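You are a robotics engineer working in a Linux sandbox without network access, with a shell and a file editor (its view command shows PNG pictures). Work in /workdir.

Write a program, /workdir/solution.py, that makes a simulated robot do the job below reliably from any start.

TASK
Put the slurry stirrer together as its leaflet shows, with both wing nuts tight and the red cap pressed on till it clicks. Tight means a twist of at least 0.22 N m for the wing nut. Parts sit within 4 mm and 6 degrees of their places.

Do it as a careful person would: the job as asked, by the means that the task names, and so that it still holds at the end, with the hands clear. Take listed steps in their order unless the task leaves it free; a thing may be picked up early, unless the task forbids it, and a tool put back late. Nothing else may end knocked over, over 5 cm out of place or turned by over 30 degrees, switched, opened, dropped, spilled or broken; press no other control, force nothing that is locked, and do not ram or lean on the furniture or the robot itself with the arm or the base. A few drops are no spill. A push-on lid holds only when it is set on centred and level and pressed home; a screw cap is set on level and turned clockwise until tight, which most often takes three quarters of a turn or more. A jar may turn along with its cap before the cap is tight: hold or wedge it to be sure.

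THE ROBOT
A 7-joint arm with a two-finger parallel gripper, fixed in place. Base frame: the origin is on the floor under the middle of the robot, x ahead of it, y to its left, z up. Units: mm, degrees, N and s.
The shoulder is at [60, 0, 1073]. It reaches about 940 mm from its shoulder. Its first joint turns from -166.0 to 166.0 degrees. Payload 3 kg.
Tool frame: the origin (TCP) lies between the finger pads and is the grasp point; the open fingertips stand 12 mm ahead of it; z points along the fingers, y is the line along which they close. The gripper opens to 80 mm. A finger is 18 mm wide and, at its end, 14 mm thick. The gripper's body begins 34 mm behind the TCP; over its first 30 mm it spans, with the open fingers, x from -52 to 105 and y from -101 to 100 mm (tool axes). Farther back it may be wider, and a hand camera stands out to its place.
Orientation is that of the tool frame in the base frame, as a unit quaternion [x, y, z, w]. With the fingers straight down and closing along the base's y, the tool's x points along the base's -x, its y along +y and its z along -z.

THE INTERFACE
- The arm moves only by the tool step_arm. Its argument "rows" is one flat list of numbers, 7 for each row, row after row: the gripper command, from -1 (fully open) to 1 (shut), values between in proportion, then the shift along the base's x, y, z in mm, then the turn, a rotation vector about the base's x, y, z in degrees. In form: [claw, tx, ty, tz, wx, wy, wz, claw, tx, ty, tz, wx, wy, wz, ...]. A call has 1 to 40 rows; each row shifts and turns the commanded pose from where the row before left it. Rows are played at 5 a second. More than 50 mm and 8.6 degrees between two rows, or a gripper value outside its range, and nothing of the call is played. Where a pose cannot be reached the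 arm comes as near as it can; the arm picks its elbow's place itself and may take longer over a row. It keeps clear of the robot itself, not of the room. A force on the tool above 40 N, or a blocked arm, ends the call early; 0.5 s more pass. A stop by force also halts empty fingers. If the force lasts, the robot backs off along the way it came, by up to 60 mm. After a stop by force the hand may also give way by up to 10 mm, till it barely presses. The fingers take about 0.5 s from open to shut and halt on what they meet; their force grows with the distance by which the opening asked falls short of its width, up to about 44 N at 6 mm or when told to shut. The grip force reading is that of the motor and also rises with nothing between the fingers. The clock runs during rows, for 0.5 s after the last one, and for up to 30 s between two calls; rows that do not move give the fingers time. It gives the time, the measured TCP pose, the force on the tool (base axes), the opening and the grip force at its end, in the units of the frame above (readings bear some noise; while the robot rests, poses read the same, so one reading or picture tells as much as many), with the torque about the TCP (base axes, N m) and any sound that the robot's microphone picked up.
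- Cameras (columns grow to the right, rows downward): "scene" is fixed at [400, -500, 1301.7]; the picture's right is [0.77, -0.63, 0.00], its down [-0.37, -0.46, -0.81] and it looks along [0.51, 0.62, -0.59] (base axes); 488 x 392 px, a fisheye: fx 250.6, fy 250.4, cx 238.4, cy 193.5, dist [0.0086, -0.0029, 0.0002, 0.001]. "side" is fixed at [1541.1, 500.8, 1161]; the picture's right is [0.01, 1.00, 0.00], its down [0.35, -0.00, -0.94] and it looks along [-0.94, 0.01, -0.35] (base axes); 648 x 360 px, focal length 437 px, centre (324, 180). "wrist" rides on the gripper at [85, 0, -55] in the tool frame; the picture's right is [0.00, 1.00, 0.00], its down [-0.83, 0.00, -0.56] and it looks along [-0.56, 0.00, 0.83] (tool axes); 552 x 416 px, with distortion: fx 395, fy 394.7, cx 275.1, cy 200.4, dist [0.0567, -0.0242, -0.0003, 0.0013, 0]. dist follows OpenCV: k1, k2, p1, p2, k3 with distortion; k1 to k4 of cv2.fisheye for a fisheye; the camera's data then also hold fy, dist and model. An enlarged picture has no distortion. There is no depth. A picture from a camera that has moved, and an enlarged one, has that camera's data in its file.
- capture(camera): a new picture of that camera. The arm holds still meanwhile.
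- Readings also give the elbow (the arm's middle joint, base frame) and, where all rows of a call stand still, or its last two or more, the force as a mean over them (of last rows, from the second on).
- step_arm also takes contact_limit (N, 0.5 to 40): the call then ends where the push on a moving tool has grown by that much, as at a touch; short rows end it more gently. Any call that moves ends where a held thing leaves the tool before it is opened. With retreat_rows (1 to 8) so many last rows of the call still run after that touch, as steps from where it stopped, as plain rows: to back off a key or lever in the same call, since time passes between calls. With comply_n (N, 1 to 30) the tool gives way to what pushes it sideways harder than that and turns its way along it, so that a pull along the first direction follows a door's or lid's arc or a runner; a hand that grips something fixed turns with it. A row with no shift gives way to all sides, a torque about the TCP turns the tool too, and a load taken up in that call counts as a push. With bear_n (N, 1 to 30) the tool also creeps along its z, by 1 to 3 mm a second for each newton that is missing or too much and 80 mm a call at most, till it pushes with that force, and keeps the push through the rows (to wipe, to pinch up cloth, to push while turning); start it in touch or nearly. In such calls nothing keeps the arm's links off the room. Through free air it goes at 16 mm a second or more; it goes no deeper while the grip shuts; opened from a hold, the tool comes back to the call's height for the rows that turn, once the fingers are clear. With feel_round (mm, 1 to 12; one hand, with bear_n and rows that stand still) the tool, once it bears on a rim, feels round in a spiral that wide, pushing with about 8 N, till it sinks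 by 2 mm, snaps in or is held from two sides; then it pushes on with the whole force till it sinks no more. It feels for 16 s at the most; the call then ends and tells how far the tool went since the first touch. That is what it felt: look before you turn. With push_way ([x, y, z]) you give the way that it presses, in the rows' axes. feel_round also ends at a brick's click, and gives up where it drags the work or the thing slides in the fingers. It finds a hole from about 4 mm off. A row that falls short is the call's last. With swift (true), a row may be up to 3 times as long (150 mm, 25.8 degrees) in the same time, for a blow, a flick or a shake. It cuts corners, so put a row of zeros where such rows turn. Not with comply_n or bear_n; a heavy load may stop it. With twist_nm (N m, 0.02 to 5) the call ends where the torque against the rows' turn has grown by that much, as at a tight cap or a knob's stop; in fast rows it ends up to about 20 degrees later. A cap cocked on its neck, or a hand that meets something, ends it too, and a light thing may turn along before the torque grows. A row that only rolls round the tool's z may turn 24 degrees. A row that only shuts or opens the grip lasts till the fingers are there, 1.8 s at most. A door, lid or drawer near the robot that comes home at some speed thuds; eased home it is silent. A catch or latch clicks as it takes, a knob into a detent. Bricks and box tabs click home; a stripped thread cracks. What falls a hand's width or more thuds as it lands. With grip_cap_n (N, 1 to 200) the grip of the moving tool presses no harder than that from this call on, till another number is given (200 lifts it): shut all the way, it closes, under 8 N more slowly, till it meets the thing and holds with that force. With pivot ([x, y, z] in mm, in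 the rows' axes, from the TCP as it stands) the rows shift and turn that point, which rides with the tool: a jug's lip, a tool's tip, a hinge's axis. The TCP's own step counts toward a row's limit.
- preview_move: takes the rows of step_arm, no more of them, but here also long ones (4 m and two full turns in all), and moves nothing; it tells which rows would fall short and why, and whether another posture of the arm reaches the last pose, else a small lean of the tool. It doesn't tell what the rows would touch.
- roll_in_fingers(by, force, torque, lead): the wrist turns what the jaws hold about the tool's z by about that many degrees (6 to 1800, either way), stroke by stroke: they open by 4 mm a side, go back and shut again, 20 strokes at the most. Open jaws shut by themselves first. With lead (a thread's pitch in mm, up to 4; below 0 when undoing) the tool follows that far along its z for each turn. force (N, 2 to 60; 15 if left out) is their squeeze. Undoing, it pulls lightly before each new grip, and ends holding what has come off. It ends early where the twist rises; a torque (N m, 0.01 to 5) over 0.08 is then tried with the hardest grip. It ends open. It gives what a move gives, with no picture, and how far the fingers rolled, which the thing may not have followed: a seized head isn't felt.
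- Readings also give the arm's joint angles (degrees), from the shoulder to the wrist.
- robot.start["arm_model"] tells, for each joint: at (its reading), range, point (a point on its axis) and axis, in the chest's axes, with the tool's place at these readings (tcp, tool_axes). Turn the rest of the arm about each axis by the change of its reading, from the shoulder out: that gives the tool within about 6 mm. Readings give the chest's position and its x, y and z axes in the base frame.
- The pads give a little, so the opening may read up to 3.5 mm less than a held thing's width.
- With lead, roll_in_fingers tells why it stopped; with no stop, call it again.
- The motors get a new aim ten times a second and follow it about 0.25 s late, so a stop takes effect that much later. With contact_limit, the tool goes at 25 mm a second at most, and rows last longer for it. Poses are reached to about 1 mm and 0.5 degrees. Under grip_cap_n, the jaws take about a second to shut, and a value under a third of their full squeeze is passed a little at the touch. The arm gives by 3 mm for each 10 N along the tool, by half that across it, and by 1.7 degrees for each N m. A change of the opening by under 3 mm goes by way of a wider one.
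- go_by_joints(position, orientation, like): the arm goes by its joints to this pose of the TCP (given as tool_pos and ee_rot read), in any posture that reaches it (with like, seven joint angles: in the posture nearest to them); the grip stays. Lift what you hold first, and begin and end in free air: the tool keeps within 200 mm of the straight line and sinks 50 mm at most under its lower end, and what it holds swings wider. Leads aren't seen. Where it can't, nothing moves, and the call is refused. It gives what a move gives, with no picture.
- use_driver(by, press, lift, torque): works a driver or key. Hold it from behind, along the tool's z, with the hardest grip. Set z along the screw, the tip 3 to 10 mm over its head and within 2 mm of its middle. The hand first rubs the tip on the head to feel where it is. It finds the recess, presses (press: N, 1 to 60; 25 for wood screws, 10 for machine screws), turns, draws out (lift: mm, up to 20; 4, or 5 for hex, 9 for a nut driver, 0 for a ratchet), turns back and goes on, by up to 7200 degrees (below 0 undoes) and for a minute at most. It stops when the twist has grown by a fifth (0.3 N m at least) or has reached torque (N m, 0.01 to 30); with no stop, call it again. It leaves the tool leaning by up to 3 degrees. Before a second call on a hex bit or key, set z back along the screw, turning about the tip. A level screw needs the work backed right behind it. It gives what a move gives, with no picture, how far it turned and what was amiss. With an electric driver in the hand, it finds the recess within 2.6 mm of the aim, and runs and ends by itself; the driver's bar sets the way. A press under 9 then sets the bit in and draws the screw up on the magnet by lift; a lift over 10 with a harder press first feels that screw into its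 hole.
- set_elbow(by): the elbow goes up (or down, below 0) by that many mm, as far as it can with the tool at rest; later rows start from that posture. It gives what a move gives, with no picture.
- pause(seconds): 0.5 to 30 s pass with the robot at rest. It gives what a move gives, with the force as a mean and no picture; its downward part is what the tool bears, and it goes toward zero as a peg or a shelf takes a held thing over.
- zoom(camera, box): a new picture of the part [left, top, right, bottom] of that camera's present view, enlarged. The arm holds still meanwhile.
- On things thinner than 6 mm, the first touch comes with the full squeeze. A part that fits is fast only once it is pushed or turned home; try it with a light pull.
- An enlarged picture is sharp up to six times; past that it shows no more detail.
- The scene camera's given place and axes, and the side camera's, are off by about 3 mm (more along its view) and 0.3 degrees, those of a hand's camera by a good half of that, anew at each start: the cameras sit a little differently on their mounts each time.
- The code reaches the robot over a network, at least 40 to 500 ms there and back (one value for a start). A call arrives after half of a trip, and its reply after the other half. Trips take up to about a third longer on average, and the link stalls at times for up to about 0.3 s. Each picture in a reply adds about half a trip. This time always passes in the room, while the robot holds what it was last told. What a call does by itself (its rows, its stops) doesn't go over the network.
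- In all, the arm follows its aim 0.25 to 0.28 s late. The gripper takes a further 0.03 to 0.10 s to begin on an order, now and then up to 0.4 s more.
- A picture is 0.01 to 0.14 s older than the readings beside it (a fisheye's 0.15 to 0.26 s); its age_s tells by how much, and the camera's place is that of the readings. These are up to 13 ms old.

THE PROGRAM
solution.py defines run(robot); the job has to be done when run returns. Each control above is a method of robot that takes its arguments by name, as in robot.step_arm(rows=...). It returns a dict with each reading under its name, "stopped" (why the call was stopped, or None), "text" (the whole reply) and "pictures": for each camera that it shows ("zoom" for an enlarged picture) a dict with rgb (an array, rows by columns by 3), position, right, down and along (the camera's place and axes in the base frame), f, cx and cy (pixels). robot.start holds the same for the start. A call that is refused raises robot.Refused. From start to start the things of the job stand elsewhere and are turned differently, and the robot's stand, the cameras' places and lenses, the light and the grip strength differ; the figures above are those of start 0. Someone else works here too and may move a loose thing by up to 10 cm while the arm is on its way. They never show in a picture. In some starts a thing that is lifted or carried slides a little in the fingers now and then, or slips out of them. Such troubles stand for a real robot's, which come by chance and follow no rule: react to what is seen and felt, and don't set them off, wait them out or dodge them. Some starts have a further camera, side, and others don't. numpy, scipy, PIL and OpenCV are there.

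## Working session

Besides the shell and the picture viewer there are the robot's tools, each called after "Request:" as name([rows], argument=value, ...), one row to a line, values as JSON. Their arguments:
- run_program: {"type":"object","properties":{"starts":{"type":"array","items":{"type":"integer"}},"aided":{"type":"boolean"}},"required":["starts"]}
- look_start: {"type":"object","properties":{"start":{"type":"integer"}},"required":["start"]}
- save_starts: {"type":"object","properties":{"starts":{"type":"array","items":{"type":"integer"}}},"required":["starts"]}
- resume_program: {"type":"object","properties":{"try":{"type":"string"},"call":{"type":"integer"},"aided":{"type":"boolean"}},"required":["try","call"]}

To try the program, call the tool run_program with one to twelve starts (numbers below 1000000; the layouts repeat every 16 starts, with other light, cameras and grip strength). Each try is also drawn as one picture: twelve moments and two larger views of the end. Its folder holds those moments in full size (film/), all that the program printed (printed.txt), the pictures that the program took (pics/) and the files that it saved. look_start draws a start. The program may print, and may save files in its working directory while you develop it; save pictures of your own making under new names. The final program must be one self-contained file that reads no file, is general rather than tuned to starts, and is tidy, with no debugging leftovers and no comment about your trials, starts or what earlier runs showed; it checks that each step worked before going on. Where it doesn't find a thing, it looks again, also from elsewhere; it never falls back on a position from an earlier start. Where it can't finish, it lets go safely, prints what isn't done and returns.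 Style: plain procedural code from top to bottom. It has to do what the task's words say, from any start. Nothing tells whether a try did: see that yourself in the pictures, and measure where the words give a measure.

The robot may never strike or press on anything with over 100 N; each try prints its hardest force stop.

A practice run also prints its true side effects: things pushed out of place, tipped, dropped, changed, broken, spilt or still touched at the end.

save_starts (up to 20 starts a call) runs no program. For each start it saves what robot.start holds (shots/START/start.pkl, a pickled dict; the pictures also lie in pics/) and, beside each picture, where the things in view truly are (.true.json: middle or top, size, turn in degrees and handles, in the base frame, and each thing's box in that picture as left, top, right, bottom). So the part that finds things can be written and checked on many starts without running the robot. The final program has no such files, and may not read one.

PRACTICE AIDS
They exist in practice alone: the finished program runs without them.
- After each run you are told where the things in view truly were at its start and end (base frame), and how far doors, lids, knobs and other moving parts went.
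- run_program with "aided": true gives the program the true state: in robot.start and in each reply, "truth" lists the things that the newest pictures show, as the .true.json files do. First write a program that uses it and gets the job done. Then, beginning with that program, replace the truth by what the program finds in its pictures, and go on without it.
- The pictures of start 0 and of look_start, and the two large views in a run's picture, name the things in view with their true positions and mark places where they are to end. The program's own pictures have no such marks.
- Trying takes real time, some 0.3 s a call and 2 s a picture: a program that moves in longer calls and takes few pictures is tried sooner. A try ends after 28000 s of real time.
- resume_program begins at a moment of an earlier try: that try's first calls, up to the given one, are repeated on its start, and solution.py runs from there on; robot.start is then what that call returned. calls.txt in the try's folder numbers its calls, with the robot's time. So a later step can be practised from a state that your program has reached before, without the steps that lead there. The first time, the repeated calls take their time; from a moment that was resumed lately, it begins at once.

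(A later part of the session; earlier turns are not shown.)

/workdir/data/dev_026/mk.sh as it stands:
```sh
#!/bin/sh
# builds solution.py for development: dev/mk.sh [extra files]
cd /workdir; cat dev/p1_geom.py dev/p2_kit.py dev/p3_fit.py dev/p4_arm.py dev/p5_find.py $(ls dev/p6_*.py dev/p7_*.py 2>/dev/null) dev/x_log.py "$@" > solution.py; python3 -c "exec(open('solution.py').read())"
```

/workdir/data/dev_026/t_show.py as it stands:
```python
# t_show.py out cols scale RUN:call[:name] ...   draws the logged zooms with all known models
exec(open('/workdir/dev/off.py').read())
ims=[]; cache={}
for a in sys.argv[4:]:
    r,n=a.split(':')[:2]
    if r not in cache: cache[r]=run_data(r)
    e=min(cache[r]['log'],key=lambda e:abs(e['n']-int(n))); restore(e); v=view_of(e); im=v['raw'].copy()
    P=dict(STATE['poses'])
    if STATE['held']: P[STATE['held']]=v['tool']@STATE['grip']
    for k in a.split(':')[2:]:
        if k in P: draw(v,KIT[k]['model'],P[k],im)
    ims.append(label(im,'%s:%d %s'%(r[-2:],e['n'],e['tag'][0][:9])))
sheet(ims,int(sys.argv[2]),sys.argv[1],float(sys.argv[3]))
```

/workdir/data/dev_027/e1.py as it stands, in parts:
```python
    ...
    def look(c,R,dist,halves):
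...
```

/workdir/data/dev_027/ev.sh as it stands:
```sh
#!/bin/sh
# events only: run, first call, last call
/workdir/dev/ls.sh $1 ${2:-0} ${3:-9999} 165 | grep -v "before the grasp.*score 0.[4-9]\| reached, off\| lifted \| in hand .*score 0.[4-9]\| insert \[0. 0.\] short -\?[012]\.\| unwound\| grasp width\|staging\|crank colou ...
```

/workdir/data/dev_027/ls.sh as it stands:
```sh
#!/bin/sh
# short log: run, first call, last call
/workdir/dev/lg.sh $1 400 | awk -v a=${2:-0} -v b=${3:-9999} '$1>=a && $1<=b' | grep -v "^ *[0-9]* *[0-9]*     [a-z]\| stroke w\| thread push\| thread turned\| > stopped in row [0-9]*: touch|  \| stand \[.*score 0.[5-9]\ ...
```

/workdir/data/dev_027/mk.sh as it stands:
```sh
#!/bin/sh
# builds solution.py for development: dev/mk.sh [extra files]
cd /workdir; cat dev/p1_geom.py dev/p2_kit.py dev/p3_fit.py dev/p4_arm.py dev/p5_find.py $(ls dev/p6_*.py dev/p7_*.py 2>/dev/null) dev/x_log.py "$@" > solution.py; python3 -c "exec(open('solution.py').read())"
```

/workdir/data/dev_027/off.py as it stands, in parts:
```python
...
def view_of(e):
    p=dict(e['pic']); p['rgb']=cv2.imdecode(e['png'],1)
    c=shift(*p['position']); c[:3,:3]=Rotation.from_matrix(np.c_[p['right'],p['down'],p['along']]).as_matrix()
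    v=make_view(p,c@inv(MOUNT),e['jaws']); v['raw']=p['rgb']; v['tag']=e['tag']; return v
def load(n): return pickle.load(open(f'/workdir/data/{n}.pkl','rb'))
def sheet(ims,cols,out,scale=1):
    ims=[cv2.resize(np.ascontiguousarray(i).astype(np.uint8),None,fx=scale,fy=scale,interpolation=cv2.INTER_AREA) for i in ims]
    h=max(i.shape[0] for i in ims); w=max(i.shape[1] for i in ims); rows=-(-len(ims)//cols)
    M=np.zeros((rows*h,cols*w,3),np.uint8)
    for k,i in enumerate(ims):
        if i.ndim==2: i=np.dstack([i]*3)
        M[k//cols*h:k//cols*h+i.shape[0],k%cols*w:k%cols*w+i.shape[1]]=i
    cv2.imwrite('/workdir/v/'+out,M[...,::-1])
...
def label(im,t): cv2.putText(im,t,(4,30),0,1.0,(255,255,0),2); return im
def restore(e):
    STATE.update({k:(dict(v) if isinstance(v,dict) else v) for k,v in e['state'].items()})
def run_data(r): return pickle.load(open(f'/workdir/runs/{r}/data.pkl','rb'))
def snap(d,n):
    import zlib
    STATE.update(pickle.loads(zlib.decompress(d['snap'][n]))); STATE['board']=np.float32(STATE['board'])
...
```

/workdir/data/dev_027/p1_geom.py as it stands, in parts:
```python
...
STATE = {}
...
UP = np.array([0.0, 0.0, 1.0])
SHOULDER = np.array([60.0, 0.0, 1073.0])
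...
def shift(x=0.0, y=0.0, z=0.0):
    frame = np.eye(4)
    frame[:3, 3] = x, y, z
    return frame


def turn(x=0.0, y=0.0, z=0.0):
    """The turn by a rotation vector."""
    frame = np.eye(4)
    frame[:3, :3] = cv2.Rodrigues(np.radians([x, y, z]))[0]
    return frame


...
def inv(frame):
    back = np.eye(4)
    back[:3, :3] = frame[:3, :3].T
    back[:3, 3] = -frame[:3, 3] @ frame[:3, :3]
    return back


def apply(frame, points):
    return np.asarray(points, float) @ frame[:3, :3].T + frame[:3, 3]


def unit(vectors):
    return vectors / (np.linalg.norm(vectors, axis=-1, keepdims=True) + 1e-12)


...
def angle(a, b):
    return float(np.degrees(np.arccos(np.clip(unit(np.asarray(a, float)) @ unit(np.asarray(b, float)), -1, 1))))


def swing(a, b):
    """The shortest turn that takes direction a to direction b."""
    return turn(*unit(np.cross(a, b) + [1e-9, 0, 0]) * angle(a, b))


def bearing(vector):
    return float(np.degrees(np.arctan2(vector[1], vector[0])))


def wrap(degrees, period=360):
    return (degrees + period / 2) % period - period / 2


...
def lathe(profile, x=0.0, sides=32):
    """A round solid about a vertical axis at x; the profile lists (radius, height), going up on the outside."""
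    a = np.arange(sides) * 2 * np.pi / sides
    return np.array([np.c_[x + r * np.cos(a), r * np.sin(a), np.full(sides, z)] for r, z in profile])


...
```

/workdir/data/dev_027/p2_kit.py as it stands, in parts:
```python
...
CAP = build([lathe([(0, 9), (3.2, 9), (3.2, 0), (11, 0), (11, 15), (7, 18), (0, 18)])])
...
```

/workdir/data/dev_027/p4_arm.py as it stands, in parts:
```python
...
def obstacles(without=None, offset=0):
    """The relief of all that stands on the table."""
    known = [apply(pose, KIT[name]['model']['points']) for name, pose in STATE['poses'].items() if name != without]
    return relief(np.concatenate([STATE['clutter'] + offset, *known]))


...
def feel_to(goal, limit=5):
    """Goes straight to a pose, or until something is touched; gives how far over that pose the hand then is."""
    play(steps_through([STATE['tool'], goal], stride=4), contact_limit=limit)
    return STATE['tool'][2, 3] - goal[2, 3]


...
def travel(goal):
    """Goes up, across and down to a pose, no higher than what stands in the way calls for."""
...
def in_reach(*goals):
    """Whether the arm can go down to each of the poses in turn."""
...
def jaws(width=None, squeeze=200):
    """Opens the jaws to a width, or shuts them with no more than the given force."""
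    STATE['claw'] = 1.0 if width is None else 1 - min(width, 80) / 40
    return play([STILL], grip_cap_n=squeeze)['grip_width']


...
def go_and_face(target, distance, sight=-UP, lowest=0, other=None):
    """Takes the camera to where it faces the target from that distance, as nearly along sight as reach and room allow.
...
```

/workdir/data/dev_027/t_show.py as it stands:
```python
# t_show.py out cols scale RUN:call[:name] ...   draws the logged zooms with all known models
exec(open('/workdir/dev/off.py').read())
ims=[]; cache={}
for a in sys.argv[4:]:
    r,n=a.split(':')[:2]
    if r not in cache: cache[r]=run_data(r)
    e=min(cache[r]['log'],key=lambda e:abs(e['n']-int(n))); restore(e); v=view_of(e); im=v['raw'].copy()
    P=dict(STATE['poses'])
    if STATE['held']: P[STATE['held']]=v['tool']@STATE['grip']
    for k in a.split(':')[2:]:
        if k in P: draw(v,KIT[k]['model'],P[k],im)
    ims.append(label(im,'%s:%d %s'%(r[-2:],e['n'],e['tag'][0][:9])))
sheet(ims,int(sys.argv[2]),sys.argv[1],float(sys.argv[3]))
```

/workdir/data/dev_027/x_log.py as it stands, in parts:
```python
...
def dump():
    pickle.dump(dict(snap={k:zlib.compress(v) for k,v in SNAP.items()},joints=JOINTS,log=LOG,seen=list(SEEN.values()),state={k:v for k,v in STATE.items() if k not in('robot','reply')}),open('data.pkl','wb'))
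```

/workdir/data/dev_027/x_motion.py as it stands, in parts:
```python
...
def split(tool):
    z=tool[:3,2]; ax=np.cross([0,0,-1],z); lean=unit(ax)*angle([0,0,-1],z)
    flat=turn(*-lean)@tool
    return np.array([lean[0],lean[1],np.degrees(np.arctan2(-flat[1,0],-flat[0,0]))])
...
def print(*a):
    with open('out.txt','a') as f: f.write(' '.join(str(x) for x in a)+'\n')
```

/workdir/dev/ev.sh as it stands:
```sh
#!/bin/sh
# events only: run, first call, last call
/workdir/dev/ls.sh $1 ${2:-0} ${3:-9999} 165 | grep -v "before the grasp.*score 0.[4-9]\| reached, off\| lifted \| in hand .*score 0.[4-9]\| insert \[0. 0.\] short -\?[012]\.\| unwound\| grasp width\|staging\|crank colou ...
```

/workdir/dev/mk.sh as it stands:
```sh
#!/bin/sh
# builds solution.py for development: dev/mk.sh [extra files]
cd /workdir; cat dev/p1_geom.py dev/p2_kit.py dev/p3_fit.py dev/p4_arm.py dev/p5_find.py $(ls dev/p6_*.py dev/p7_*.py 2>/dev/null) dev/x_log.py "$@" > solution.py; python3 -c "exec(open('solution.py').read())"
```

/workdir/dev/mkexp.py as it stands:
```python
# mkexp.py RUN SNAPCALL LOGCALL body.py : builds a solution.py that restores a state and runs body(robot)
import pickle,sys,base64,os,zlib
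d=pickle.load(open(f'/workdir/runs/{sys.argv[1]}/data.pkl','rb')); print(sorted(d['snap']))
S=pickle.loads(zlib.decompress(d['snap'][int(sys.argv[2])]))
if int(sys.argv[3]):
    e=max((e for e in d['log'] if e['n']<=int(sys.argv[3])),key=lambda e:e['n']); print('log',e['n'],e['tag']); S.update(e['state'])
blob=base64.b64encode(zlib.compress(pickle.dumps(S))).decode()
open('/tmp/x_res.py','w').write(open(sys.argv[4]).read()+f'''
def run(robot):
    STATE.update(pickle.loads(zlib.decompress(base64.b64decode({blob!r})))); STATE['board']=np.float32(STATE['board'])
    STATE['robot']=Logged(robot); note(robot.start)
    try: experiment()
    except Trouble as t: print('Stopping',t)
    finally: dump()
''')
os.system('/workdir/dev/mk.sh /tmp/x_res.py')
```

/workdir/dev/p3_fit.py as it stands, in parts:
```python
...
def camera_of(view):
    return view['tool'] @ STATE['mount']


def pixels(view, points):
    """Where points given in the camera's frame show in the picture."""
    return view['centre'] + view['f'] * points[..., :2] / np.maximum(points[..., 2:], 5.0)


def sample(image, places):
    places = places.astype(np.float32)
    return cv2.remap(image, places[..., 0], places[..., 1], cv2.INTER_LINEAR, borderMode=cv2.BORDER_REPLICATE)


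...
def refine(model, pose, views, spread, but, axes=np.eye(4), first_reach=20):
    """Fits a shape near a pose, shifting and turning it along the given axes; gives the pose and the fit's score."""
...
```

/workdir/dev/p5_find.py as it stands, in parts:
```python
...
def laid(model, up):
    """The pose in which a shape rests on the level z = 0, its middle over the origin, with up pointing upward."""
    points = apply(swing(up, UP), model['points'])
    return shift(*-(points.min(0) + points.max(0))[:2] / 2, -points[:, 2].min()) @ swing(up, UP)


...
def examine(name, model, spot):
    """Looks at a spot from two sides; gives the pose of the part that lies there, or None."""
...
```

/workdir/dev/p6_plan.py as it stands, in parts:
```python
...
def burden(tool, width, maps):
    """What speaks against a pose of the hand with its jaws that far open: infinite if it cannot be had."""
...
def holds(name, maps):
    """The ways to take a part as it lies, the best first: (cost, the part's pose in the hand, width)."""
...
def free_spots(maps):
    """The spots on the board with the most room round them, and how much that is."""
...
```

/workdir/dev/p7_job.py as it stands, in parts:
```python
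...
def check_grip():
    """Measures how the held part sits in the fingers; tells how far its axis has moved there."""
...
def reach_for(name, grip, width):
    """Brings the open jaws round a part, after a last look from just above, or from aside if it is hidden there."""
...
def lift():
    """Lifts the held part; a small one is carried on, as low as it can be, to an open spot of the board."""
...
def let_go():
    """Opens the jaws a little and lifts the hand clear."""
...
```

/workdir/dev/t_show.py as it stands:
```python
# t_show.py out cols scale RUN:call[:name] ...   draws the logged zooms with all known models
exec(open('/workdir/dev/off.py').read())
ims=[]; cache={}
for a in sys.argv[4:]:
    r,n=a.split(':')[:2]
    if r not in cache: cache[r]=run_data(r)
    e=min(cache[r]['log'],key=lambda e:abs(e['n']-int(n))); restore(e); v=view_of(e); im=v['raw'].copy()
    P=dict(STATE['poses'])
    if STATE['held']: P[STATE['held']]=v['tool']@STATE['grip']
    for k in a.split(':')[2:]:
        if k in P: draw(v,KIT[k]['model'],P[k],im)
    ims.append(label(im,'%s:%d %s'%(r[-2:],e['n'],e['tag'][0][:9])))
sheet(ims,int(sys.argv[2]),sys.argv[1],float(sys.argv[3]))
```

```bash
cd /workdir; awk '$1>=325 && $1<=339' runs/029_start48/out.txt | cut -c1-200; sed -n 330,340p runs/029_start48/calls.txt; cat > /tmp/t.py <<'E'
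exec(open('/workdir/dev/off.py').read())
d=run_data('029_start48'); snap(d,325); S=STATE['poses']['stand']
for j in d['joints']:
    if 325<=j[0]<=340: print(j[0],j[1],apply(inv(S),j[2]).round(),j[5],j[6])
E
python3 /tmp/t.py; for s in 49 44 45 47 56; do echo == $s; dev/ev.sh 029_start$s | grep -v "DONE\|tighten" | cut -c1-170; done
```

```text
 325  570 second nut hold 42 [-0.  0. 23.] cost 60.17 doubt 0 pick [ 7.  0. 90.] place [ -0.   7. 180.] at [102.  -0. 118.] tilt 0
 330  589 second nut before the grasp [-0.01 -0.35 -0.46  0.76 -0.65 -0.43] score 0.61
 333  595 second nut reached, off by [-0.14  0.48  1.58  0.23 -0.   -0.23] [0.5, -0.5, -0.6]
 334  596 second nut grasp width 40.90 of 42 force 12.50 [0.2, 0.3, -0.1]
 336  600 second nut lifted 40.90 19.80 to [-216. -118.   74.]
 337  600 second nut in hand [ 0.   -0.11  0.13  0.28  0.51  0.17] score 0.57
 339  608    > stopped in row 10: the held thing left the tool; the commanded pose is now the measured one |  [1.7, -1.6, -0.6] 0.50
 339  608 The second nut: it slipped out of the fingers.
330 589.3 s zoom
331 590.5 s step_arm
332 591.5 s step_arm
333 594.9 s step_arm
334 596.2 s step_arm
335 597.5 s step_arm
336 600.0 s step_arm
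337 600.3 s zoom
338 605.6 s step_arm
339 608.3 s step_arm
340 609.4 s step_arm
326 573.9 [ 50. -79. 280.] 55.7 None
327 577.1 [-291. -239.  282.] 55.7 None
328 585.8 [-286. -236.  124.] 55.7 None
329 589.2 [-284. -233.   68.] 55.7 None
331 590.5 [-287. -238.   70.] 55.7 None
332 591.5 [-287. -237.   69.] 55.7 None
333 594.9 [-288. -237.   16.] 55.7 None
334 596.2 [-288. -237.   16.] 40.9 None
335 597.5 [-288. -237.   16.] 40.9 None
336 600.0 [-215. -118.   74.] 40.9 second nut
338 605.6 [-216. -117.  170.] 40.9 second nut
339 608.3 [ 77. -12. 188.] 0.5 second nut
340 609.4 [ 76. -14. 189.] 14.2 None
== 49
 86 130 bowl hold 7.60 [-0 0 52] cost 11.64 pick [0 0 45] place [0 0 60] at [-0 -0 12] tilt 0
 119 198 paddle hold 12 [-0 -0 94] cost 9.63 pick [0 0 -38] place [0 0 45] at [0 -1 15] tilt 0
 151 249 bar hold 38 [91 0 16] cost 55.21 pick [-7 1 92] place [-7 -0 90] at [-0 -0 97] tilt 0
 182 301 first nut hold 42 [-2 6 12] cost 340.38 doubt 12 pick [15 -1 266] place [-11 10 48] at [-231 -105 9] tilt 90
 193 341 > stopped in row 7: the held thing left the tool| : thud [3.3, -2.3, -0.1] 0
 193 341 The first nut: it slipped out of the fingers.
 236 410 first nut hold 42 [-0 8 15] cost 166.03 doubt 3 pick [2 4 144] place [-28 16 60] at [-163 -142 9] tilt 80
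 251 464 first nut set down; cost 117.57 lowest 1.51
 259 474 first nut hold 42 [0 8 15] cost 154.10 doubt 3 pick [3 -2 59] place [-28 16 60] at [-163 -142 9] tilt 80
 274 520 first nut set down; cost 112.02 lowest -1.27
 282 530 first nut hold 42 [-0 9 15] cost 158.56 doubt 3 pick [4 -1 59] place [-28 16 60] at [-163 -142 9] tilt 80
 296 572 first nut set down; cost 112.13 lowest -1.49
 304 582 first nut hold 42 [2 7 19] cost 112.68 pick [13 -8 59] place [-36 -33 132] at [-157 -149 4] tilt 26
 319 630 first nut set down; cost 60.21 lowest -0.99
 329 646 first nut hold 42 [-0 -0 21] cost 16.44 pick [-0 1 31] place [-0 -0 150] at [-102 -0 118] tilt 0
 450 850 second nut hold 42 [0 0 23] cost 12.99 pick [0 1 163] place [-0 0 135] at [102 -0 118] tilt 0
 569 1050 crank hold 21.80 [0 0 14] cost 21.33 pick [-0 -0 80] place [-0 0 90] at [-0 -1 115] tilt 0
 600 1104 cap hold 22 [0 -1 16] cost 24.22 pick [8 1 90] place [7 -4 61] at [-0 -0 132] tilt 0
 627 1160 > None | : snap [-5.7, -0.1, 9.1] 21.10
 628 1161 cap pressed 4.50 [-3.7, -0.5, 11.9]
 638 1174 The stirrer is put together.
== 44
 84 126 bowl hold 7.60 [-0 -0 52] cost 21.87 pick [15 0 90] place [14 4 105] at [0 -0 12] tilt 0
 115 187 paddle hold 12 [-0 -0 94] cost 9.54 pick [0 0 20] place [-0 0 90] at [-0 -0 15] tilt 0
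 145 233 bar hold 38 [36 0 14] cost 32.12 pick [11 -3 138] place [5 5 135] at [0 -0 97] tilt 0
 168 272 bar insert [0 0] short 22.02 off [0.82 0.37 22.02 0.03 -0.46 0.08] [-0.7, -0.7, -0.8]
 170 274 bar insert [1.6 0] short 14.12 off [1.12 -0.63 14.12 0.12 0.12 -0.28] [-0.1, -0.1, -0.7]
 172 277 bar insert [-1.6 0] short 11.12 off [-0.48 -0.73 11.12 -0.56 -0.09 0.23] [1.5, -0.7, -0.6]
 174 279 bar insert [0.8 1.39] short 10.72 off [0.32 0.27 10.72 0.18 0.23 -0.07] [2.3, -4.7, -0.6]
 176 281 bar insert [-0.8 -1.39] short 10.82 off [-0.48 -0.03 10.82 0.31 -0.08 0.07] [2.1, -2.7, -0.3]
 178 283 bar insert [-0.8 1.39] short 7.52 off [0.32 0.47 7.52 -0.3 0.29 -0.15] [0.6, -4.3, -0.3]
 180 286 bar insert [0.8 -1.39] short -0.48 off [-0.28 -0.43 -0.48 0.57 -0.06 0.16] [0.8, -0.1, 0.6]
 191 298 first nut hold 42 [0 -0 21] cost 21.81 pick [-0 1 128] place [-0 0 195] at [-102 -0 118] tilt 0
 301 470 second nut hold 42 [-0 0 21] cost 26.60 pick [7 -0 88] place [0 7 180] at [102 -0 118] tilt 0
 329 522 thread pull -2.76 time_s: 522.1 
 411 646 crank hold 21.80 [1 0 15] cost 33.61 pick [5 -5 36] place [5 5 134] at [-1 -0 114] tilt 0
 445 702 cap hold 22 [-0 -0 16] cost 14.56 pick [0 1 193] place [-0 -0 120] at [-1 -3 131] tilt 0
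 472 749 > None | : snap [-2.7, -5.6, 10.0] 20.90
 473 750 cap pressed 7.50 [-3.2, -5.9, 14.4]
 483 762 The stirrer is put together.
== 45
 94 184 bowl hold 7.60 [0 0 52] cost 11.56 pick [0 0 90] place [0 0 105] at [-0 -0 12] tilt 0
 125 256 paddle hold 12 [-0 -0 94] cost 13.12 pick [-4 3 58] place [7 0 90] at [1 -0 15] tilt 0
 155 312 bar hold 38 [-91 -0 16] cost 54.96 pick [-6 -5 137] place [-5 -5 135] at [-0 -0 97] tilt 0
 186 372 first nut hold 42 [-0 -0 21] cost 29.27 pick [-6 5 48] place [2 -7 195] at [-102 -0 118] tilt 0
 300 591 second nut hold 42 [0 -0 21] cost 11.16 pick [-0 0 238] place [-0 0 180] at [102 -0 118] tilt 0
 415 815 crank hold 21.80 [-0 0 15] cost 20.52 pick [0 0 125] place [-0 0 135] at [0 -0 115] tilt 0
 426 846 crank in hand [-0.35 -0.6 -0.42 0.78 -0.27 0.42] score 0.37
 446 877 cap hold 22 [-0 -0 16] cost 14.65 pick [1 1 -31] place [-0 0 121] at [1 -1 132] tilt 0
 469 932 cap pressed 0 [-1.0, -0.3, 4.3]
 479 947 The stirrer is put together.
== 47
 86 148 bowl hold 7.60 [0 -0 52] cost 37.46 pick [22 2 95] place [22 6 105] at [0 -0 12] tilt 0
 91 174 bowl before the grasp [-52.07 -29.2 -28.62 -1.6 2.45 -0.79] score 0.14
 91 174 The bowl: it is no longer where it was.
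 129 225 bowl hold 7.60 [0 0 52] cost 9.83 pick [0 -0 -1] place [-0 0 105] at [0 -0 12] tilt 0
 164 298 paddle hold 12 [0 -0 94] cost 12 pick [0 -0 177] place [0 0 90] at [-2 -0 15] tilt 0
 194 347 bar hold 38 [36 0 15] cost 31.75 pick [7 3 118] place [5 5 135] at [0 -0 97] tilt 0
 216 385 bar insert [0 0] short 20.16 off [0.69 -0.24 20.16 -0.08 -0.14 0.14] [-0.4, -0.2, -1.6]
 218 387 bar insert [1.6 0] short 20.56 off [0.79 -0.44 20.56 -0.02 0.33 0.07] [-1.0, -1.5, -0.4]
 220 390 bar insert [-1.6 0] short 5.26 off [-0.21 -0.34 5.26 0.18 -0.36 -0.1] [2.0, -1.3, -0.3]
 222 392 bar insert [0.8 1.39] short 6.36 off [0.29 0.06 6.36 0.04 0.2 -0.09] [0.0, -4.6, 0.7]
 224 395 bar insert [-0.8 -1.39] short 3.66 off [-0.31 -0.04 3.66 0.05 -0.06 -0.07] [2.7, -0.2, 0.0]
 235 407 first nut hold 42 [1 -0 23] cost 24.62 pick [11 -12 155] place [-0 0 195] at [-102 -0 118] tilt 0
 259 457 thread pull -10.33 time_s: 456.7 
 340 589 second nut hold 18 [-1 -0 22] cost 43.32 pick [7 -0 90] place [-0 7 180] at [102 -0 118] tilt 0
 351 616 second nut in hand [-0.61 -0.02 0.8 -0.34 -1.12 -4.9] score 0.24
 351 616 The second nut: it does not sit in the fingers as it should.
 355 628 second nut set down; cost 17.02 lowest -0.54
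 393 676 second nut hold 42 [0 -0 21] cost 13.29 pick [0 0 157] place [-0 0 180] at [102 -0 118] tilt 0
 501 855 crank hold 19 [56 -1 36] cost 78.57 pick [22 -5 78] place [22 -6 75] at [-1 -1 115] tilt 0
 515 886 crank base paddle [0.59 -1 -0.1 0 0 -0.21] 227 score 0.37
 520 894 crank insert [0 0] short -3.08 off [-0.08 -0.59 -3.08 0.16 0.41 0.2] [0.3, -0.2, 0.4]
 531 905 cap hold 22 [-0 -0 16] cost 16.75 pick [1 1 -30] place [-0 0 120] at [1 -1 132] tilt 0
 557 957 > None | : snap [-0.4, -1.7, 9.4] 20.60
 558 958 cap pressed 6 [-1.6, -4.0, 12.8]
 568 971 The stirrer is put together.
== 56
 84 164 bowl hold 7.60 [0 -0 52] cost 22.79 pick [11 -10 46] place [13 -8 60] at [0 0 12] tilt 0
 115 236 paddle hold 12 [0 -0 94] cost 7.63 pick [0 0 109] place [0 0 45] at [-0 0 15] tilt 0
 129 269 paddle base bowl [0.76 0.11 0.11 0 0 0.11] 447 score 0.39
 145 294 bar hold 38 [-90 -0 14] cost 37.18 pick [-1 -2 70] place [0 0 90] at [0 0 97] tilt 0
 177 356 first nut hold 42 [0 -0 21] cost 14.54 pick [1 0 94] place [-0 0 165] at [-102 -0 118] tilt 0
 291 574 second nut hold 18 [-1 0 16] cost 60.51 pick [8 -1 266] place [-4 -6 150] at [102 -0 118] tilt 0
 411 818 crank hold 21.80 [-0 0 14] cost 22.70 pick [-1 -1 49] place [0 0 90] at [-1 -0 115] tilt 0
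 423 850 crank in hand [-0.19 -0.07 -0.52 -0.56 -0.08 -0.12] score 0.36
 446 888 cap hold 22 [-6 -0 -1] cost 188.26 doubt 6 pick [1 -51 180] place [0 33 180] at [222 38 12] tilt 95
 463 995 cap set down; cost 130.46 lowest 1.85
 471 1008 cap hold 22 [-0 8 13] cost 87.04 pick [-3 30 180] place [-0 -50 180] at [218 -114 2] tilt 10
 485 1064 cap set down; cost 36.89 lowest 0.33
 493 1076 cap hold 22 [0 -0 16] cost 14.61 pick [-0 1 29] place [0 0 90] at [-1 -2 132] tilt 0
 509 1121 cap base paddle [0.6 -0.36 -0 0 0 0.18] 126 score 0.33
 516 1132 cap pressed 0 [0.3, 0.1, 2.1]
 526 1149 The stirrer is put together.
```

```bash
cd /workdir; awk '$1>=460 && $1<=479' runs/029_start45/out.txt | grep -v "^ *[0-9]* *[0-9]*     [a-z]" | cut -c1-190;  awk '$1>=509 && $1<=526' runs/029_start56/out.txt | grep -v "^ *[0-9]* *[0-9]*     [a-z]" | cut -c1-190; grep "cap" runs/029_start56/out.txt | grep "find\|score" | cut -c1-150 | head; grep "cap" runs/027_start40/out.txt | grep "hold" | cut -c1-150; cat > /tmp/t.py <<'E'
exec(open('/workdir/dev/off.py').read())
d=run_data('029_start56'); print([(t['centre'],t['tilt']) for t in d['seen'] if 'cap' in t['name']])
d=run_data('029_start49'); print([(e['n'],t['centre'],t['tilt']) for e in d['log'] if e['tag'][0]=='examine' and 180<e['n']<330 for t in e['truth'] or [] if 'nut' in t['name'] and t['centre'][1]>300])
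for n in (182,236,259,282,304):
    snap(d,n); p=STATE['poses']['first nut']; print(n,p[2,:3],angle(p[2,:3],UP),apply(inv(STATE['poses']['stand']),p[:3,3]), 'axis bearing rel. shoulder',wrap(bearing(p[:3,2])-bearing(p[:3,3]-SHOULDER)))
E
python3 /tmp/t.py; python3 dev/t_show.py a.png 4 0.65 029_start49:241:"first nut" 029_start49:256 029_start49:258 029_start49:264:"first nut" 029_start49:279 029_start49:281 029_start49:303 029_start49:309:"first nut"
```

```text
 461  922 cap in hand [ 0.22 -0.03  0.03  0.64  1.31 -0.91] score 0.55
 462  922 cap base paddle [ 1.04 -0.33 -0.    0.    0.   -0.15] 123 score 0.47
 467  930    > stopped in row 6: the force on the tool changed by as much as was asked; the commanded pose now lies on the row's line, as far along as the tool got | : snap [-0.6, 1.0, 1.5] 
 467  930 cap insert [0. 0.] short -1.21 off [-0.25 -0.04 -1.21 -0.01 -0.39  0.43] [-0.6, 1.0, 1.5]
 469  932 cap pressed 0 [-1.0, -0.3, 4.3]
 479  947 stand [ 0.03  0.06  0.01 -0.   -0.   -0.  ] score 0.65
 479  947 cap inspected at [  0.06  -0.99 130.87] tilt 1.68 yaw -163.65 score 0.56
 479  947 DONE cap
 479  947 The stirrer is put together.
 479  947 {'name': 'small stirrer bowl', 'centre': [343.0, 476.0, 807.0], 'size': [154.0, 154.0, 73.0], 'yaw': -30.0, 'tilt': 0, 'foot_top_z': [771.0, 844.0]}
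 479  947 {'name': 'stirrer paddle', 'centre': [342.0, 476.0, 836.0], 'size': [106.0, 106.0, 123.0], 'yaw': -44.0, 'tilt': 0, 'foot_top_z': [775.0, 898.0]}
 479  947 {'name': 'bridge bar', 'centre': [342.0, 477.0, 863.0], 'size': [240.0, 38.0, 14.0], 'yaw': -45.0, 'tilt': 0, 'foot_top_z': [856.0, 870.0]}
 479  947 {'name': 'crank', 'centre': [361.0, 457.0, 895.0], 'size': [76.0, 22.0, 46.0], 'yaw': -44.0, 'tilt': 2, 'foot_top_z': [871.0, 920.0]}
 479  947 {'name': 'wing nut', 'centre': [413.0, 403.0, 883.0], 'size': [42.0, 18.0, 26.0], 'yaw': -121.0, 'tilt': 0, 'foot_top_z': [870.0, 896.0]}
 479  947 {'name': 'wing nut', 'centre': [270.0, 549.0, 883.0], 'size': [42.0, 18.0, 26.0], 'yaw': 74.0, 'tilt': 0, 'foot_top_z': [870.0, 896.0]}
 479  947 {'name': 'shaft cap', 'centre': [342.0, 476.0, 898.0], 'size': [22.0, 22.0, 18.0], 'yaw': 102.0, 'tilt': 0, 'foot_top_z': [889.0, 907.0]}
 479  947 {'name': 'stirrer stand', 'centre': [342.0, 476.0, 819.0], 'size': [240.0, 144.0, 120.0], 'yaw': -45.0, 'tilt': 0, 'foot_top_z': [759.0, 879.0]}
 479  947 {'name': 'plywood work board', 'centre': [306.0, 440.0, 754.0], 'size': [620.0, 330.0, 9.0], 'yaw': -45.0, 'tilt': 0, 'foot_top_z': [750.0, 759.0]}
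 509 1121 cap base paddle [ 0.6  -0.36 -0.    0.    0.    0.18] 126 score 0.33
 514 1130    > stopped in row 5: the force on the tool changed by as much as was asked; the commanded pose now lies on the row's line, as far along as the tool got | : snap [1.0, -0.6, -0.7]
 514 1130 cap insert [0. 0.] short -0.92 off [ 0.55  0.4  -0.92  0.26  0.06 -0.16] [1.0, -0.6, -0.7]
 516 1132 cap pressed 0 [0.3, 0.1, 2.1]
 526 1149 stand [ 0.01  0.24 -0.02 -0.   -0.    0.06] score 0.56
 526 1149 cap inspected at [ -0.97  -1.23 130.62] tilt 1.23 yaw 150.12 score 0.47
 526 1149 DONE cap
 526 1149 The stirrer is put together.
 526 1149 {'name': 'small stirrer bowl', 'centre': [577.0, 396.0, 807.0], 'size': [154.0, 154.0, 73.0], 'yaw': -75.0, 'tilt': 0, 'foot_top_z': [771.0, 844.0]}
 526 1149 {'name': 'stirrer paddle', 'centre': [577.0, 395.0, 836.0], 'size': [106.0, 106.0, 123.0], 'yaw': -91.0, 'tilt': 0, 'foot_top_z': [775.0, 898.0]}
 526 1149 {'name': 'bridge bar', 'centre': [579.0, 394.0, 863.0], 'size': [240.0, 38.0, 14.0], 'yaw': 89.0, 'tilt': 0, 'foot_top_z': [856.0, 870.0]}
 526 1149 {'name': 'crank', 'centre': [576.0, 368.0, 895.0], 'size': [76.0, 22.0, 46.0], 'yaw': -91.0, 'tilt': 2, 'foot_top_z': [871.0, 920.0]}
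 526 1149 {'name': 'wing nut', 'centre': [577.0, 292.0, 883.0], 'size': [42.0, 18.0, 26.0], 'yaw': 118.0, 'tilt': 0, 'foot_top_z': [870.0, 896.0]}
 526 1149 {'name': 'wing nut', 'centre': [579.0, 496.0, 883.0], 'size': [42.0, 18.0, 26.0], 'yaw': 49.0, 'tilt': 0, 'foot_top_z': [870.0, 896.0]}
 526 1149 {'name': 'shaft cap', 'centre': [577.0, 395.0, 898.0], 'size': [22.0, 22.0, 18.0], 'yaw': -40.0, 'tilt': 0, 'foot_top_z': [889.0, 907.0]}
 526 1149 {'name': 'stirrer stand', 'centre': [578.0, 394.0, 819.0], 'size': [240.0, 144.0, 120.0], 'yaw': -91.0, 'tilt': 0, 'foot_top_z': [759.0, 879.0]}
 526 1149 {'name': 'plywood work board', 'centre': [528.0, 395.0, 754.0], 'size': [620.0, 330.0, 9.0], 'yaw': -90.0, 'tilt': 0, 'foot_top_z': [750.0, 759.0]}
  79  156 find cap [779.53 301.26 768.78] False
  83  164 cap score 0.52 colour True
  83  164 find cap [502.87 166.44 768.78] True
 451  970 cap before the grasp [-0.57  0.08 -1.23  0.06 -0.05  0.6 ] score 0.51
 460  986 cap in hand [ 0.32 -0.19 -0.31  0.16 -6.36  0.16] score 0.53
 470 1008 cap score 0.50 colour True
 476 1044 cap before the grasp [-1.02  0.09  0.61  0.22  0.03 -0.42] score 0.53
 482 1055 cap in hand [ 0.53 -0.38 -0.24 -0.81  1.92  0.48] score 0.54
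 492 1076 cap score 0.52 colour True
 498 1100 cap before the grasp [ 0.94 -0.05 -0.19 -0.85  0.49 -0.45] score 0.55
 671 1275 cap hold 22 [-0. -0. 17.] cost 15.55 doubt 0 pick [-1.  1. 47.] place [ 0.  0. 76.] at [  1.  -2. 133.] tilt 0
 722 1367 cap hold 22 [ 0.  0. 17.] cost 15.37 doubt 0 pick [ 0. -1. 59.] place [ 0.  0. 76.] at [  1.  -2. 133.] tilt 0
[([505.0, 168.0, 768.0], 0), ([542.0, 173.0, 813.0], 0), ([464.0, 178.0, 768.0], 0), ([534.0, 170.0, 814.0], 1), ([577.0, 395.0, 898.0], 0)]
[(233, [547.0, 429.0, 767.0], 117), (235, [547.0, 429.0, 767.0], 117), (256, [426.0, 342.0, 767.0], 117), (258, [426.0, 342.0, 767.0], 117), (279, [427.0, 340.0, 767.0], 117), (281, [427.0, 340.0, 767.0], 117), (301, [427.0, 348.0, 768.0], 90), (303, [427.0, 348.0, 768.0], 90), (324, [459.0, 414.0, 772.0], 0), (328, [459.0, 414.0, 772.0], 0)]
182 [-0.31  0.95 -0.01] 90.30752869991439 [-316.26 -110.94    0.65] axis bearing rel. shoulder 34.351825320099664
236 [-0.01  0.89 -0.45] 117.05359386979072 [-240.96  -40.16   13.95] axis bearing rel. shoulder -78.4738970954075
259 [ 0.01  0.89 -0.45] 116.5929029899856 [-157.14 -146.18   14.26] axis bearing rel. shoulder -164.7663221328651
282 [-0.02  0.89 -0.45] 116.5764486248906 [-155.57 -145.43   13.75] axis bearing rel. shoulder -164.99290727663237
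304 [ 0.31  0.95 -0.01] 90.35663773437474 [-164.69 -144.66    8.48] axis bearing rel. shoulder -164.32403403313373
```

View /workdir/v/a.png

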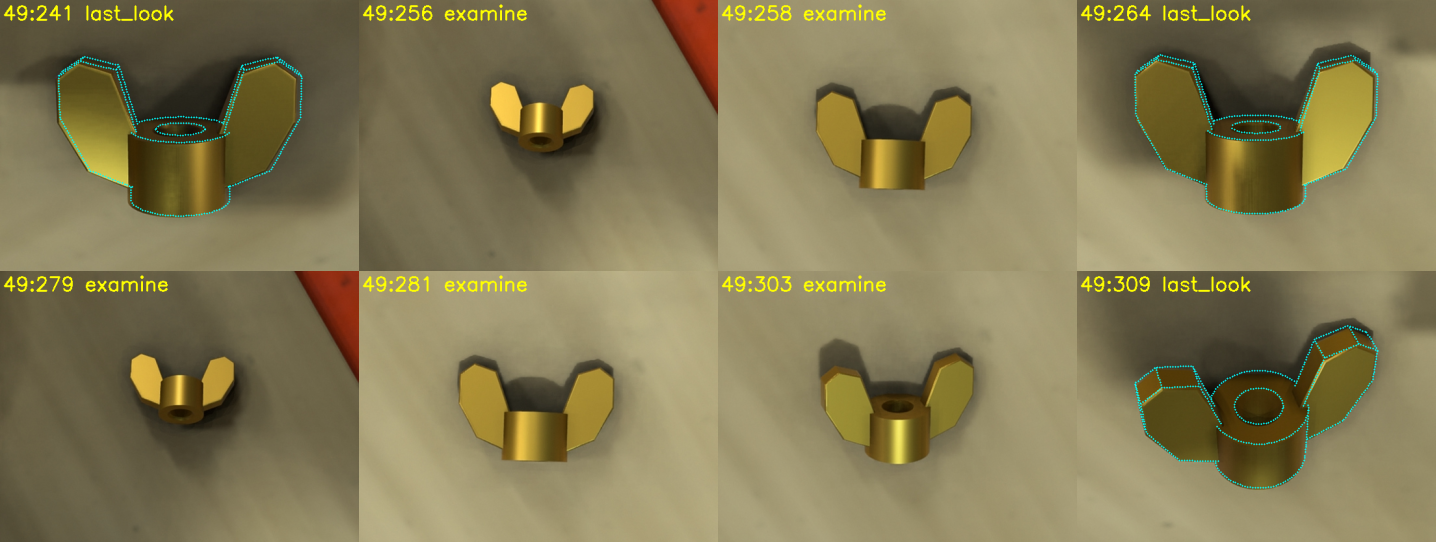

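```bash
cd /workdir; cat > /tmp/t.py <<'E'
exec(open('/workdir/dev/off.py').read())
import glob
ims=[]; CASES=[]
for f in sorted(glob.glob('/workdir/runs/02[0-9]*/data.pkl')):
    d=pickle.load(open(f,'rb')); L=d['log']
    for a,b in zip(L,L[1:]):
        if a['tag'][0]=='examine' and b['tag'][0]=='examine' and b['n']-a['n']<=4:
            ts=[t for t in b['truth'] or [] if 'cap' in t['name']]
            if not ts or 'cap' in b['state']['poses']: continue
            restore(b); vb=view_of(b); va=view_of(a); c=np.array(ts[0]['centre'])
            if max(np.linalg.norm(pixels(v,apply(inv(camera_of(v)),c))-v['size']/2) for v in (va,vb))>70 or vb['f']<1800 or va['f']<1500: continue
            CASES.append((f[14:25],a,b,ts[0]))
pickle.dump(CASES,open('/workdir/data/capcases.pkl','wb'))
for r,a,b,t in CASES:
    restore(b); V=[view_of(a),view_of(b)]; c=np.array(t['centre']); out=[]
    for up in (UP,-UP):
        p=shift(*c)@swing(up,UP)@shift(z=-9)
        out.append(refine(CAP,p,V,(8,8,10,10,10,10),['cap'])[1])
    print(r,b['n'],t['tilt'],np.array(out))
    if r in('029_start56','027_start40','027_start38','027_start36'): ims+=[label(v['raw'][100:316,160:400].copy(),r[-2:]+':%d'%t['tilt']) for v in V]
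sheet(ims,6,'a.png',1)
E
python3 /tmp/t.py
```

```text
020_start7/ 88 0 [0.49 0.43]
021_start32 88 0 [0.44 0.43]
021_start33 82 0 [0.61 0.54]
021_start35 86 0 [0.48 0.45]
021_start37 89 0 [0.61 0.51]
021_start41 86 0 [0.64 0.51]
021_start42 82 0 [0.46 0.41]
021_start43 90 0 [0.68 0.6 ]
021_start46 95 0 [0.48 0.43]
026_start32 90 0 [0.44 0.4 ]
026_start33 86 0 [0.65 0.51]
026_start37 89 0 [0.61 0.51]
026_start42 82 0 [0.48 0.41]
027_start34 89 0 [0.5  0.45]
027_start36 85 0 [0.51 0.45]
027_start36 554 0 [0.62 0.56]
027_start38 85 0 [0.59 0.54]
027_start38 833 0 [0.59 0.37]
027_start40 93 0 [0.58 0.53]
027_start40 721 0 [0.58 0.52]
029_start44 83 0 [0.64 0.53]
029_start45 93 0 [0.62 0.53]
029_start47 85 0 [0.62 0.51]
029_start48 91 0 [0.48 0.46]
029_start49 85 0 [0.55 0.49]
029_start56 83 0 [0.47 0.5 ]
029_start56 470 90 [0.16 0.17]
029_start56 492 0 [0.48 0.48]
```

View /workdir/v/a.png

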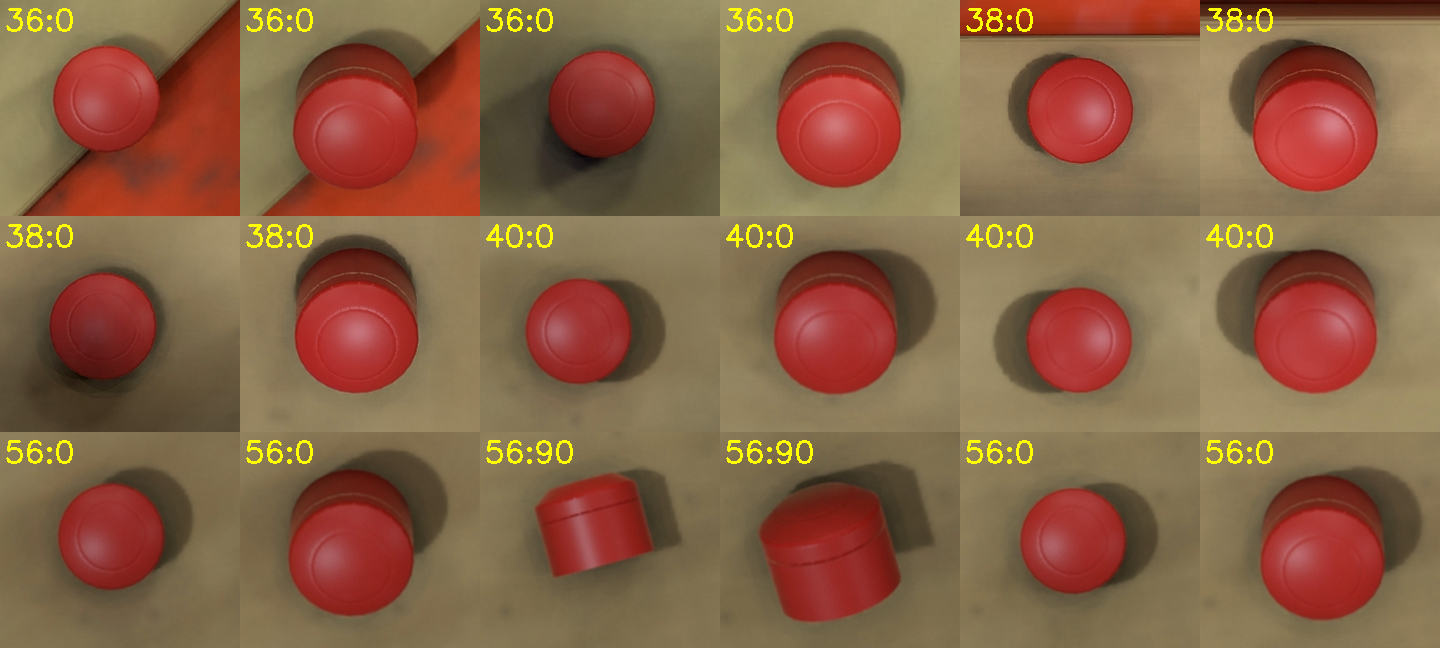

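```bash
cd /workdir; cat > /tmp/body.py <<'E'
def experiment():
    STATE['claw']=-1.0
    p=STATE['poses']['cap']; c=apply(p,9*UP)
    for sl in (1.0,3.0):
        if go_and_face(c,300,unit(p[:3,2]*sl-UP)): look(apply(p,CAP['points']),10)
    if go_and_face(c,300,unit(-p[:3,2]*0.3-UP)): look(apply(p,CAP['points']),10)
    # turn it upside down
    STATE['taken']=p
    maps=obstacles('cap'); H=holds('cap',maps)
    H=[h for h in H if 45<angle(inv(h[1])[:3,2],UP)<60]
    for cost,grip,width in H:
        if in_reach(p@inv(grip)): break
    reach_for('cap',grip,width); jaws(); STATE.update(held='cap',grip=inv(STATE['tool'])@STATE['poses'].pop('cap')); lift(); check_grip()
    grip=STATE['grip']; best=(np.inf,None)
    for (spot,_),h in itertools.product(free_spots(maps),range(0,360,30)):
        goal=shift(*spot)@turn(z=h)@laid(CAP,-UP); best=min(best,(burden(goal@inv(grip),36,maps),goal),key=lambda o:o[0])
    print(best[0]); tool=best[1]@inv(grip); travel(shift(z=30)@tool); feel_to(shift(z=-20)@tool,3); let_go()
    p=STATE['poses'].pop('cap'); q=examine('cap',CAP,apply(p,9*UP)); print(q)
E
python3 dev/mkexp.py 029_start56 471 0 /tmp/body.py
```

```text
[84, 114, 115, 144, 145, 176, 177, 290, 291, 408, 411, 444, 446, 471, 493, 526]
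```

Request:
resume_program(try="029_start56", call=471, aided=true)

```text
start 56: the program ran to its end; ended at 1133 s after 37 calls; force stops 0; side effects: none; picture: runs/030_start56/film.png
truly, at the start (base frame, mm): small stirrer bowl middle [583.0, 617.0, 795.0], turned -90.0 degrees; stirrer paddle middle [626.0, 180.0, 820.0], turned -26.0 degrees; bridge bar middle [412.0, 424.0, 766.0], turned 70.0 degrees; crank middle [455.0, 257.0, 782.0], turned -132.0 degrees; wing nut middle [397.0, 697.0, 772.0], turned -94.0 degrees; wing nut middle [408.0, 652.0, 772.0], turned 4.0 degrees; shaft cap middle [505.0, 168.0, 768.0], turned -97.0 degrees; stirrer leaflet middle [619.0, -176.0, 883.0], turned -72.0 degrees
truly, at the end (base frame, mm): small stirrer bowl middle [578.0, 395.0, 807.0], turned -75.0 degrees; stirrer paddle middle [578.0, 395.0, 836.0], turned -90.0 degrees; bridge bar middle [579.0, 394.0, 863.0], turned 89.0 degrees; crank middle [577.0, 368.0, 895.0], turned -91.0 degrees; wing nut middle [577.0, 292.0, 883.0], turned 118.0 degrees; wing nut middle [579.0, 496.0, 883.0], turned 49.0 degrees; shaft cap middle [460.0, 177.0, 768.0], turned 100.0 degrees; stirrer stand middle [578.0, 394.0, 819.0], turned -91.0 degrees; plywood work board middle [528.0, 395.0, 754.0], turned -90.0 degrees; stirrer leaflet middle [619.0, -176.0, 883.0], turned -72.0 degrees
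```

```bash
cd /workdir; cut -c1-150 runs/030_start56/out.txt; cat > /tmp/t.py <<'E'
exec(open('/workdir/dev/off.py').read())
d=run_data('030_start56'); ims=[]
for e in d['log']:
    restore(e); v=view_of(e); ims.append(label(v['raw'].copy(),'%d %s'%(e['n'],e['tag'][0]))); print(e['n'],[t['tilt'] for t in e['truth'] if 'cap' in t['name']])
sheet(ims,4,'a.png',0.65)
E
python3 /tmp/t.py
```

```text
   5 1044 unwound [-28.0, -39.0, 60.2, 156.3, 42.5, 54.1, -2.6] [27.5, -33.3, 0.9, 146.9, 0.6, 66.3, 27.7]
  16 1073 cap before the grasp [ 1.26 -0.13  0.8  -0.15  0.64 -0.62] score 0.67
  18 1078 cap reached, off by [ 1.68 -0.62 -0.95  0.14 -0.11 -0.08] [-0.2, 0.1, -0.3]
  21 1082 cap in hand [-0.72 -0.61 -1.82  0.38 12.66  0.16] score 0.58
  21 1082 3.33
  23 1086 unwound [-60.4, 60.6, 72.6, 141.8, -121.0, 54.2, 101.2] [-80.8, 56.9, 116.4, 139.8, -79.5, 67.5, 76.2]
  27 1112    > stopped in row 8: the force on the tool changed by as much as was asked; the commanded pose now lies on the row's line, as far along as
  31 1124 unwound [-59.4, 48.6, 76.9, 157.5, -134.9, 65.7, -54.3] [6.2, -36.2, 18.4, 161.1, -42.8, 17.0, -112.5]
  36 1132 cap score 0.61 colour True
  36 1132 [[  1.    -0.03  -0.01 458.83]
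 [ -0.03  -1.     0.01 176.83]
 [ -0.01  -0.01  -1.   776.63]
 [  0.     0.     0.     1.  ]]
3 [90]
8 [90]
11 [90]
16 [90]
21 [90]
34 [180]
36 [180]
```

View /workdir/v/a.png

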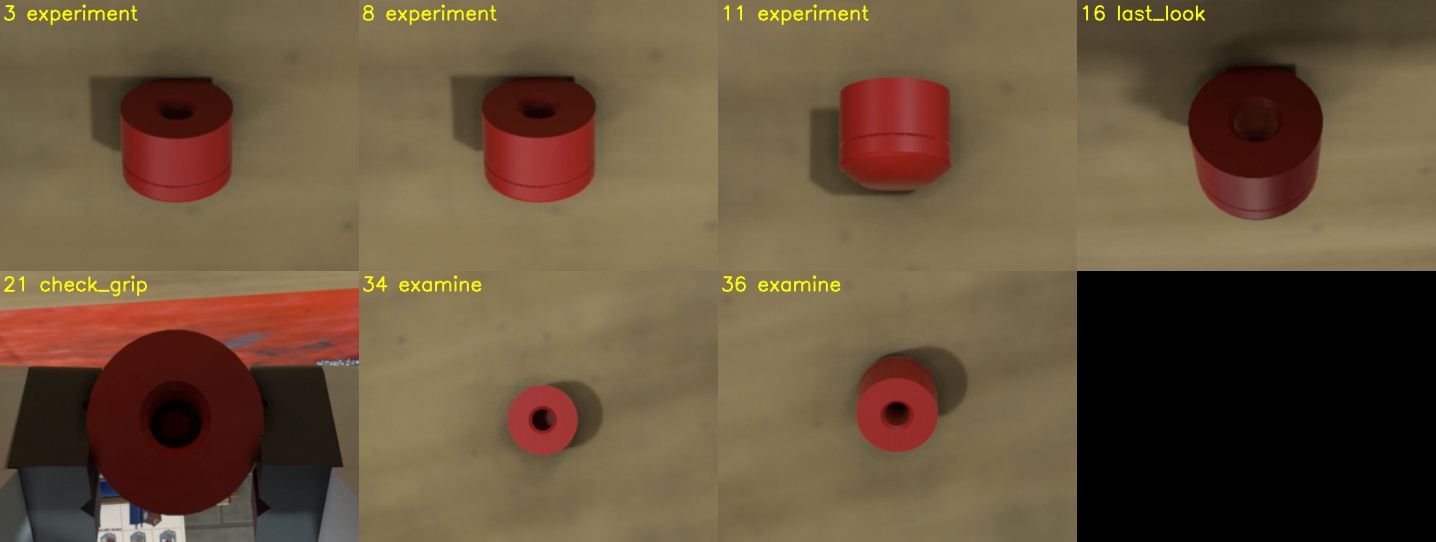

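```bash
cd /workdir; cat > /tmp/t.py <<'E'
exec(open('/workdir/dev/off.py').read())
import glob,re
CASES=pickle.load(open('/workdir/data/capcases.pkl','rb'))
d=run_data('030_start56'); CASES.append(('30',d['log'][-2],d['log'][-1],dict(centre=[459.5,177,768],tilt=180)))
R=[]
for r,a,b,t in CASES:
    if t['tilt']==90: continue
    restore(b); V=[view_of(a),view_of(b)]; c=np.array(t['centre']); out=[]
    for up in (UP,-UP):
        pose=refine(CAP,shift(*c)@swing(up,UP)@shift(z=-9),V,(8,8,10,10,10,10),['cap'])[0]; view=V[0]; frame=inv(camera_of(view))@pose
        inner, outer = sample(view['rgb'], pixels(view, apply(frame, lathe([(r, 18 * (pose[2, 2] > 0)) for r in (2, 6)])))).sum(2)
        out.append(np.percentile(inner, 25)/np.median(outer))
    R.append(out)
print(np.array(R).T)
for f in sorted(glob.glob('/workdir/runs/0[12]*/out.txt')):
    L=open(f).read().split('\n'); last=None
    for i,l in enumerate(L):
        if 'grasp width' in l: last=l.split()
        if 'slipped out' in l and 'FORCED' not in L[i-1]+L[i-2] and last: w=l.split(); print(f[14:25],' '.join(w[3:5]),'calls',int(w[0])-int(last[0]),'s',int(w[1])-int(last[1]), 'w',[x for x in last if '.' in x][:1])
E
python3 /tmp/t.py
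```

```text
[[0.96 0.99 1.01 0.99 0.96 0.96 0.97 0.95 1.01 0.98 1.03 0.95 0.99 0.96 0.94 1.07 1.05 1.02 1.01 1.01 0.98 0.92 1.01 1.02 0.98 0.97 0.95 0.1 ]
 [0.95 0.99 1.02 0.99 0.96 0.96 0.98 0.95 1.01 0.99 1.03 0.95 0.99 0.96 0.95 1.07 1.05 1.02 1.01 1.01 0.98 0.93 1.02 1.02 0.97 0.97 0.95 0.1 ]]
021_start32 first nut: calls 1 s 1 w ['16.20']
021_start33 first nut: calls 18 s 35 w ['41.20']
021_start37 bar: it calls 3 s 3 w ['37.60']
021_start37 bar: it calls 1 s 2 w ['37.70']
021_start41 crank: it calls 3 s 4 w ['21.20']
021_start43 bowl: it calls 9 s 18 w ['7.60']
021_start43 second nut: calls 3 s 2 w ['41.10']
021_start43 second nut: calls 3 s 3 w ['12.00']
026_start32 crank: it calls 3 s 6 w ['21.50']
026_start33 bowl: it calls 3 s 5 w ['7.20']
026_start33 second nut: calls 3 s 5 w ['40.20']
026_start33 second nut: calls 1 s 1 w ['39.90']
027_start38 crank: it calls 5 s 10 w ['21.90']
027_start38 crank: it calls 5 s 10 w ['21.70']
029_start48 second nut: calls 5 s 12 w ['40.90']
029_start49 first nut: calls 2 s 3 w ['40.30']
```

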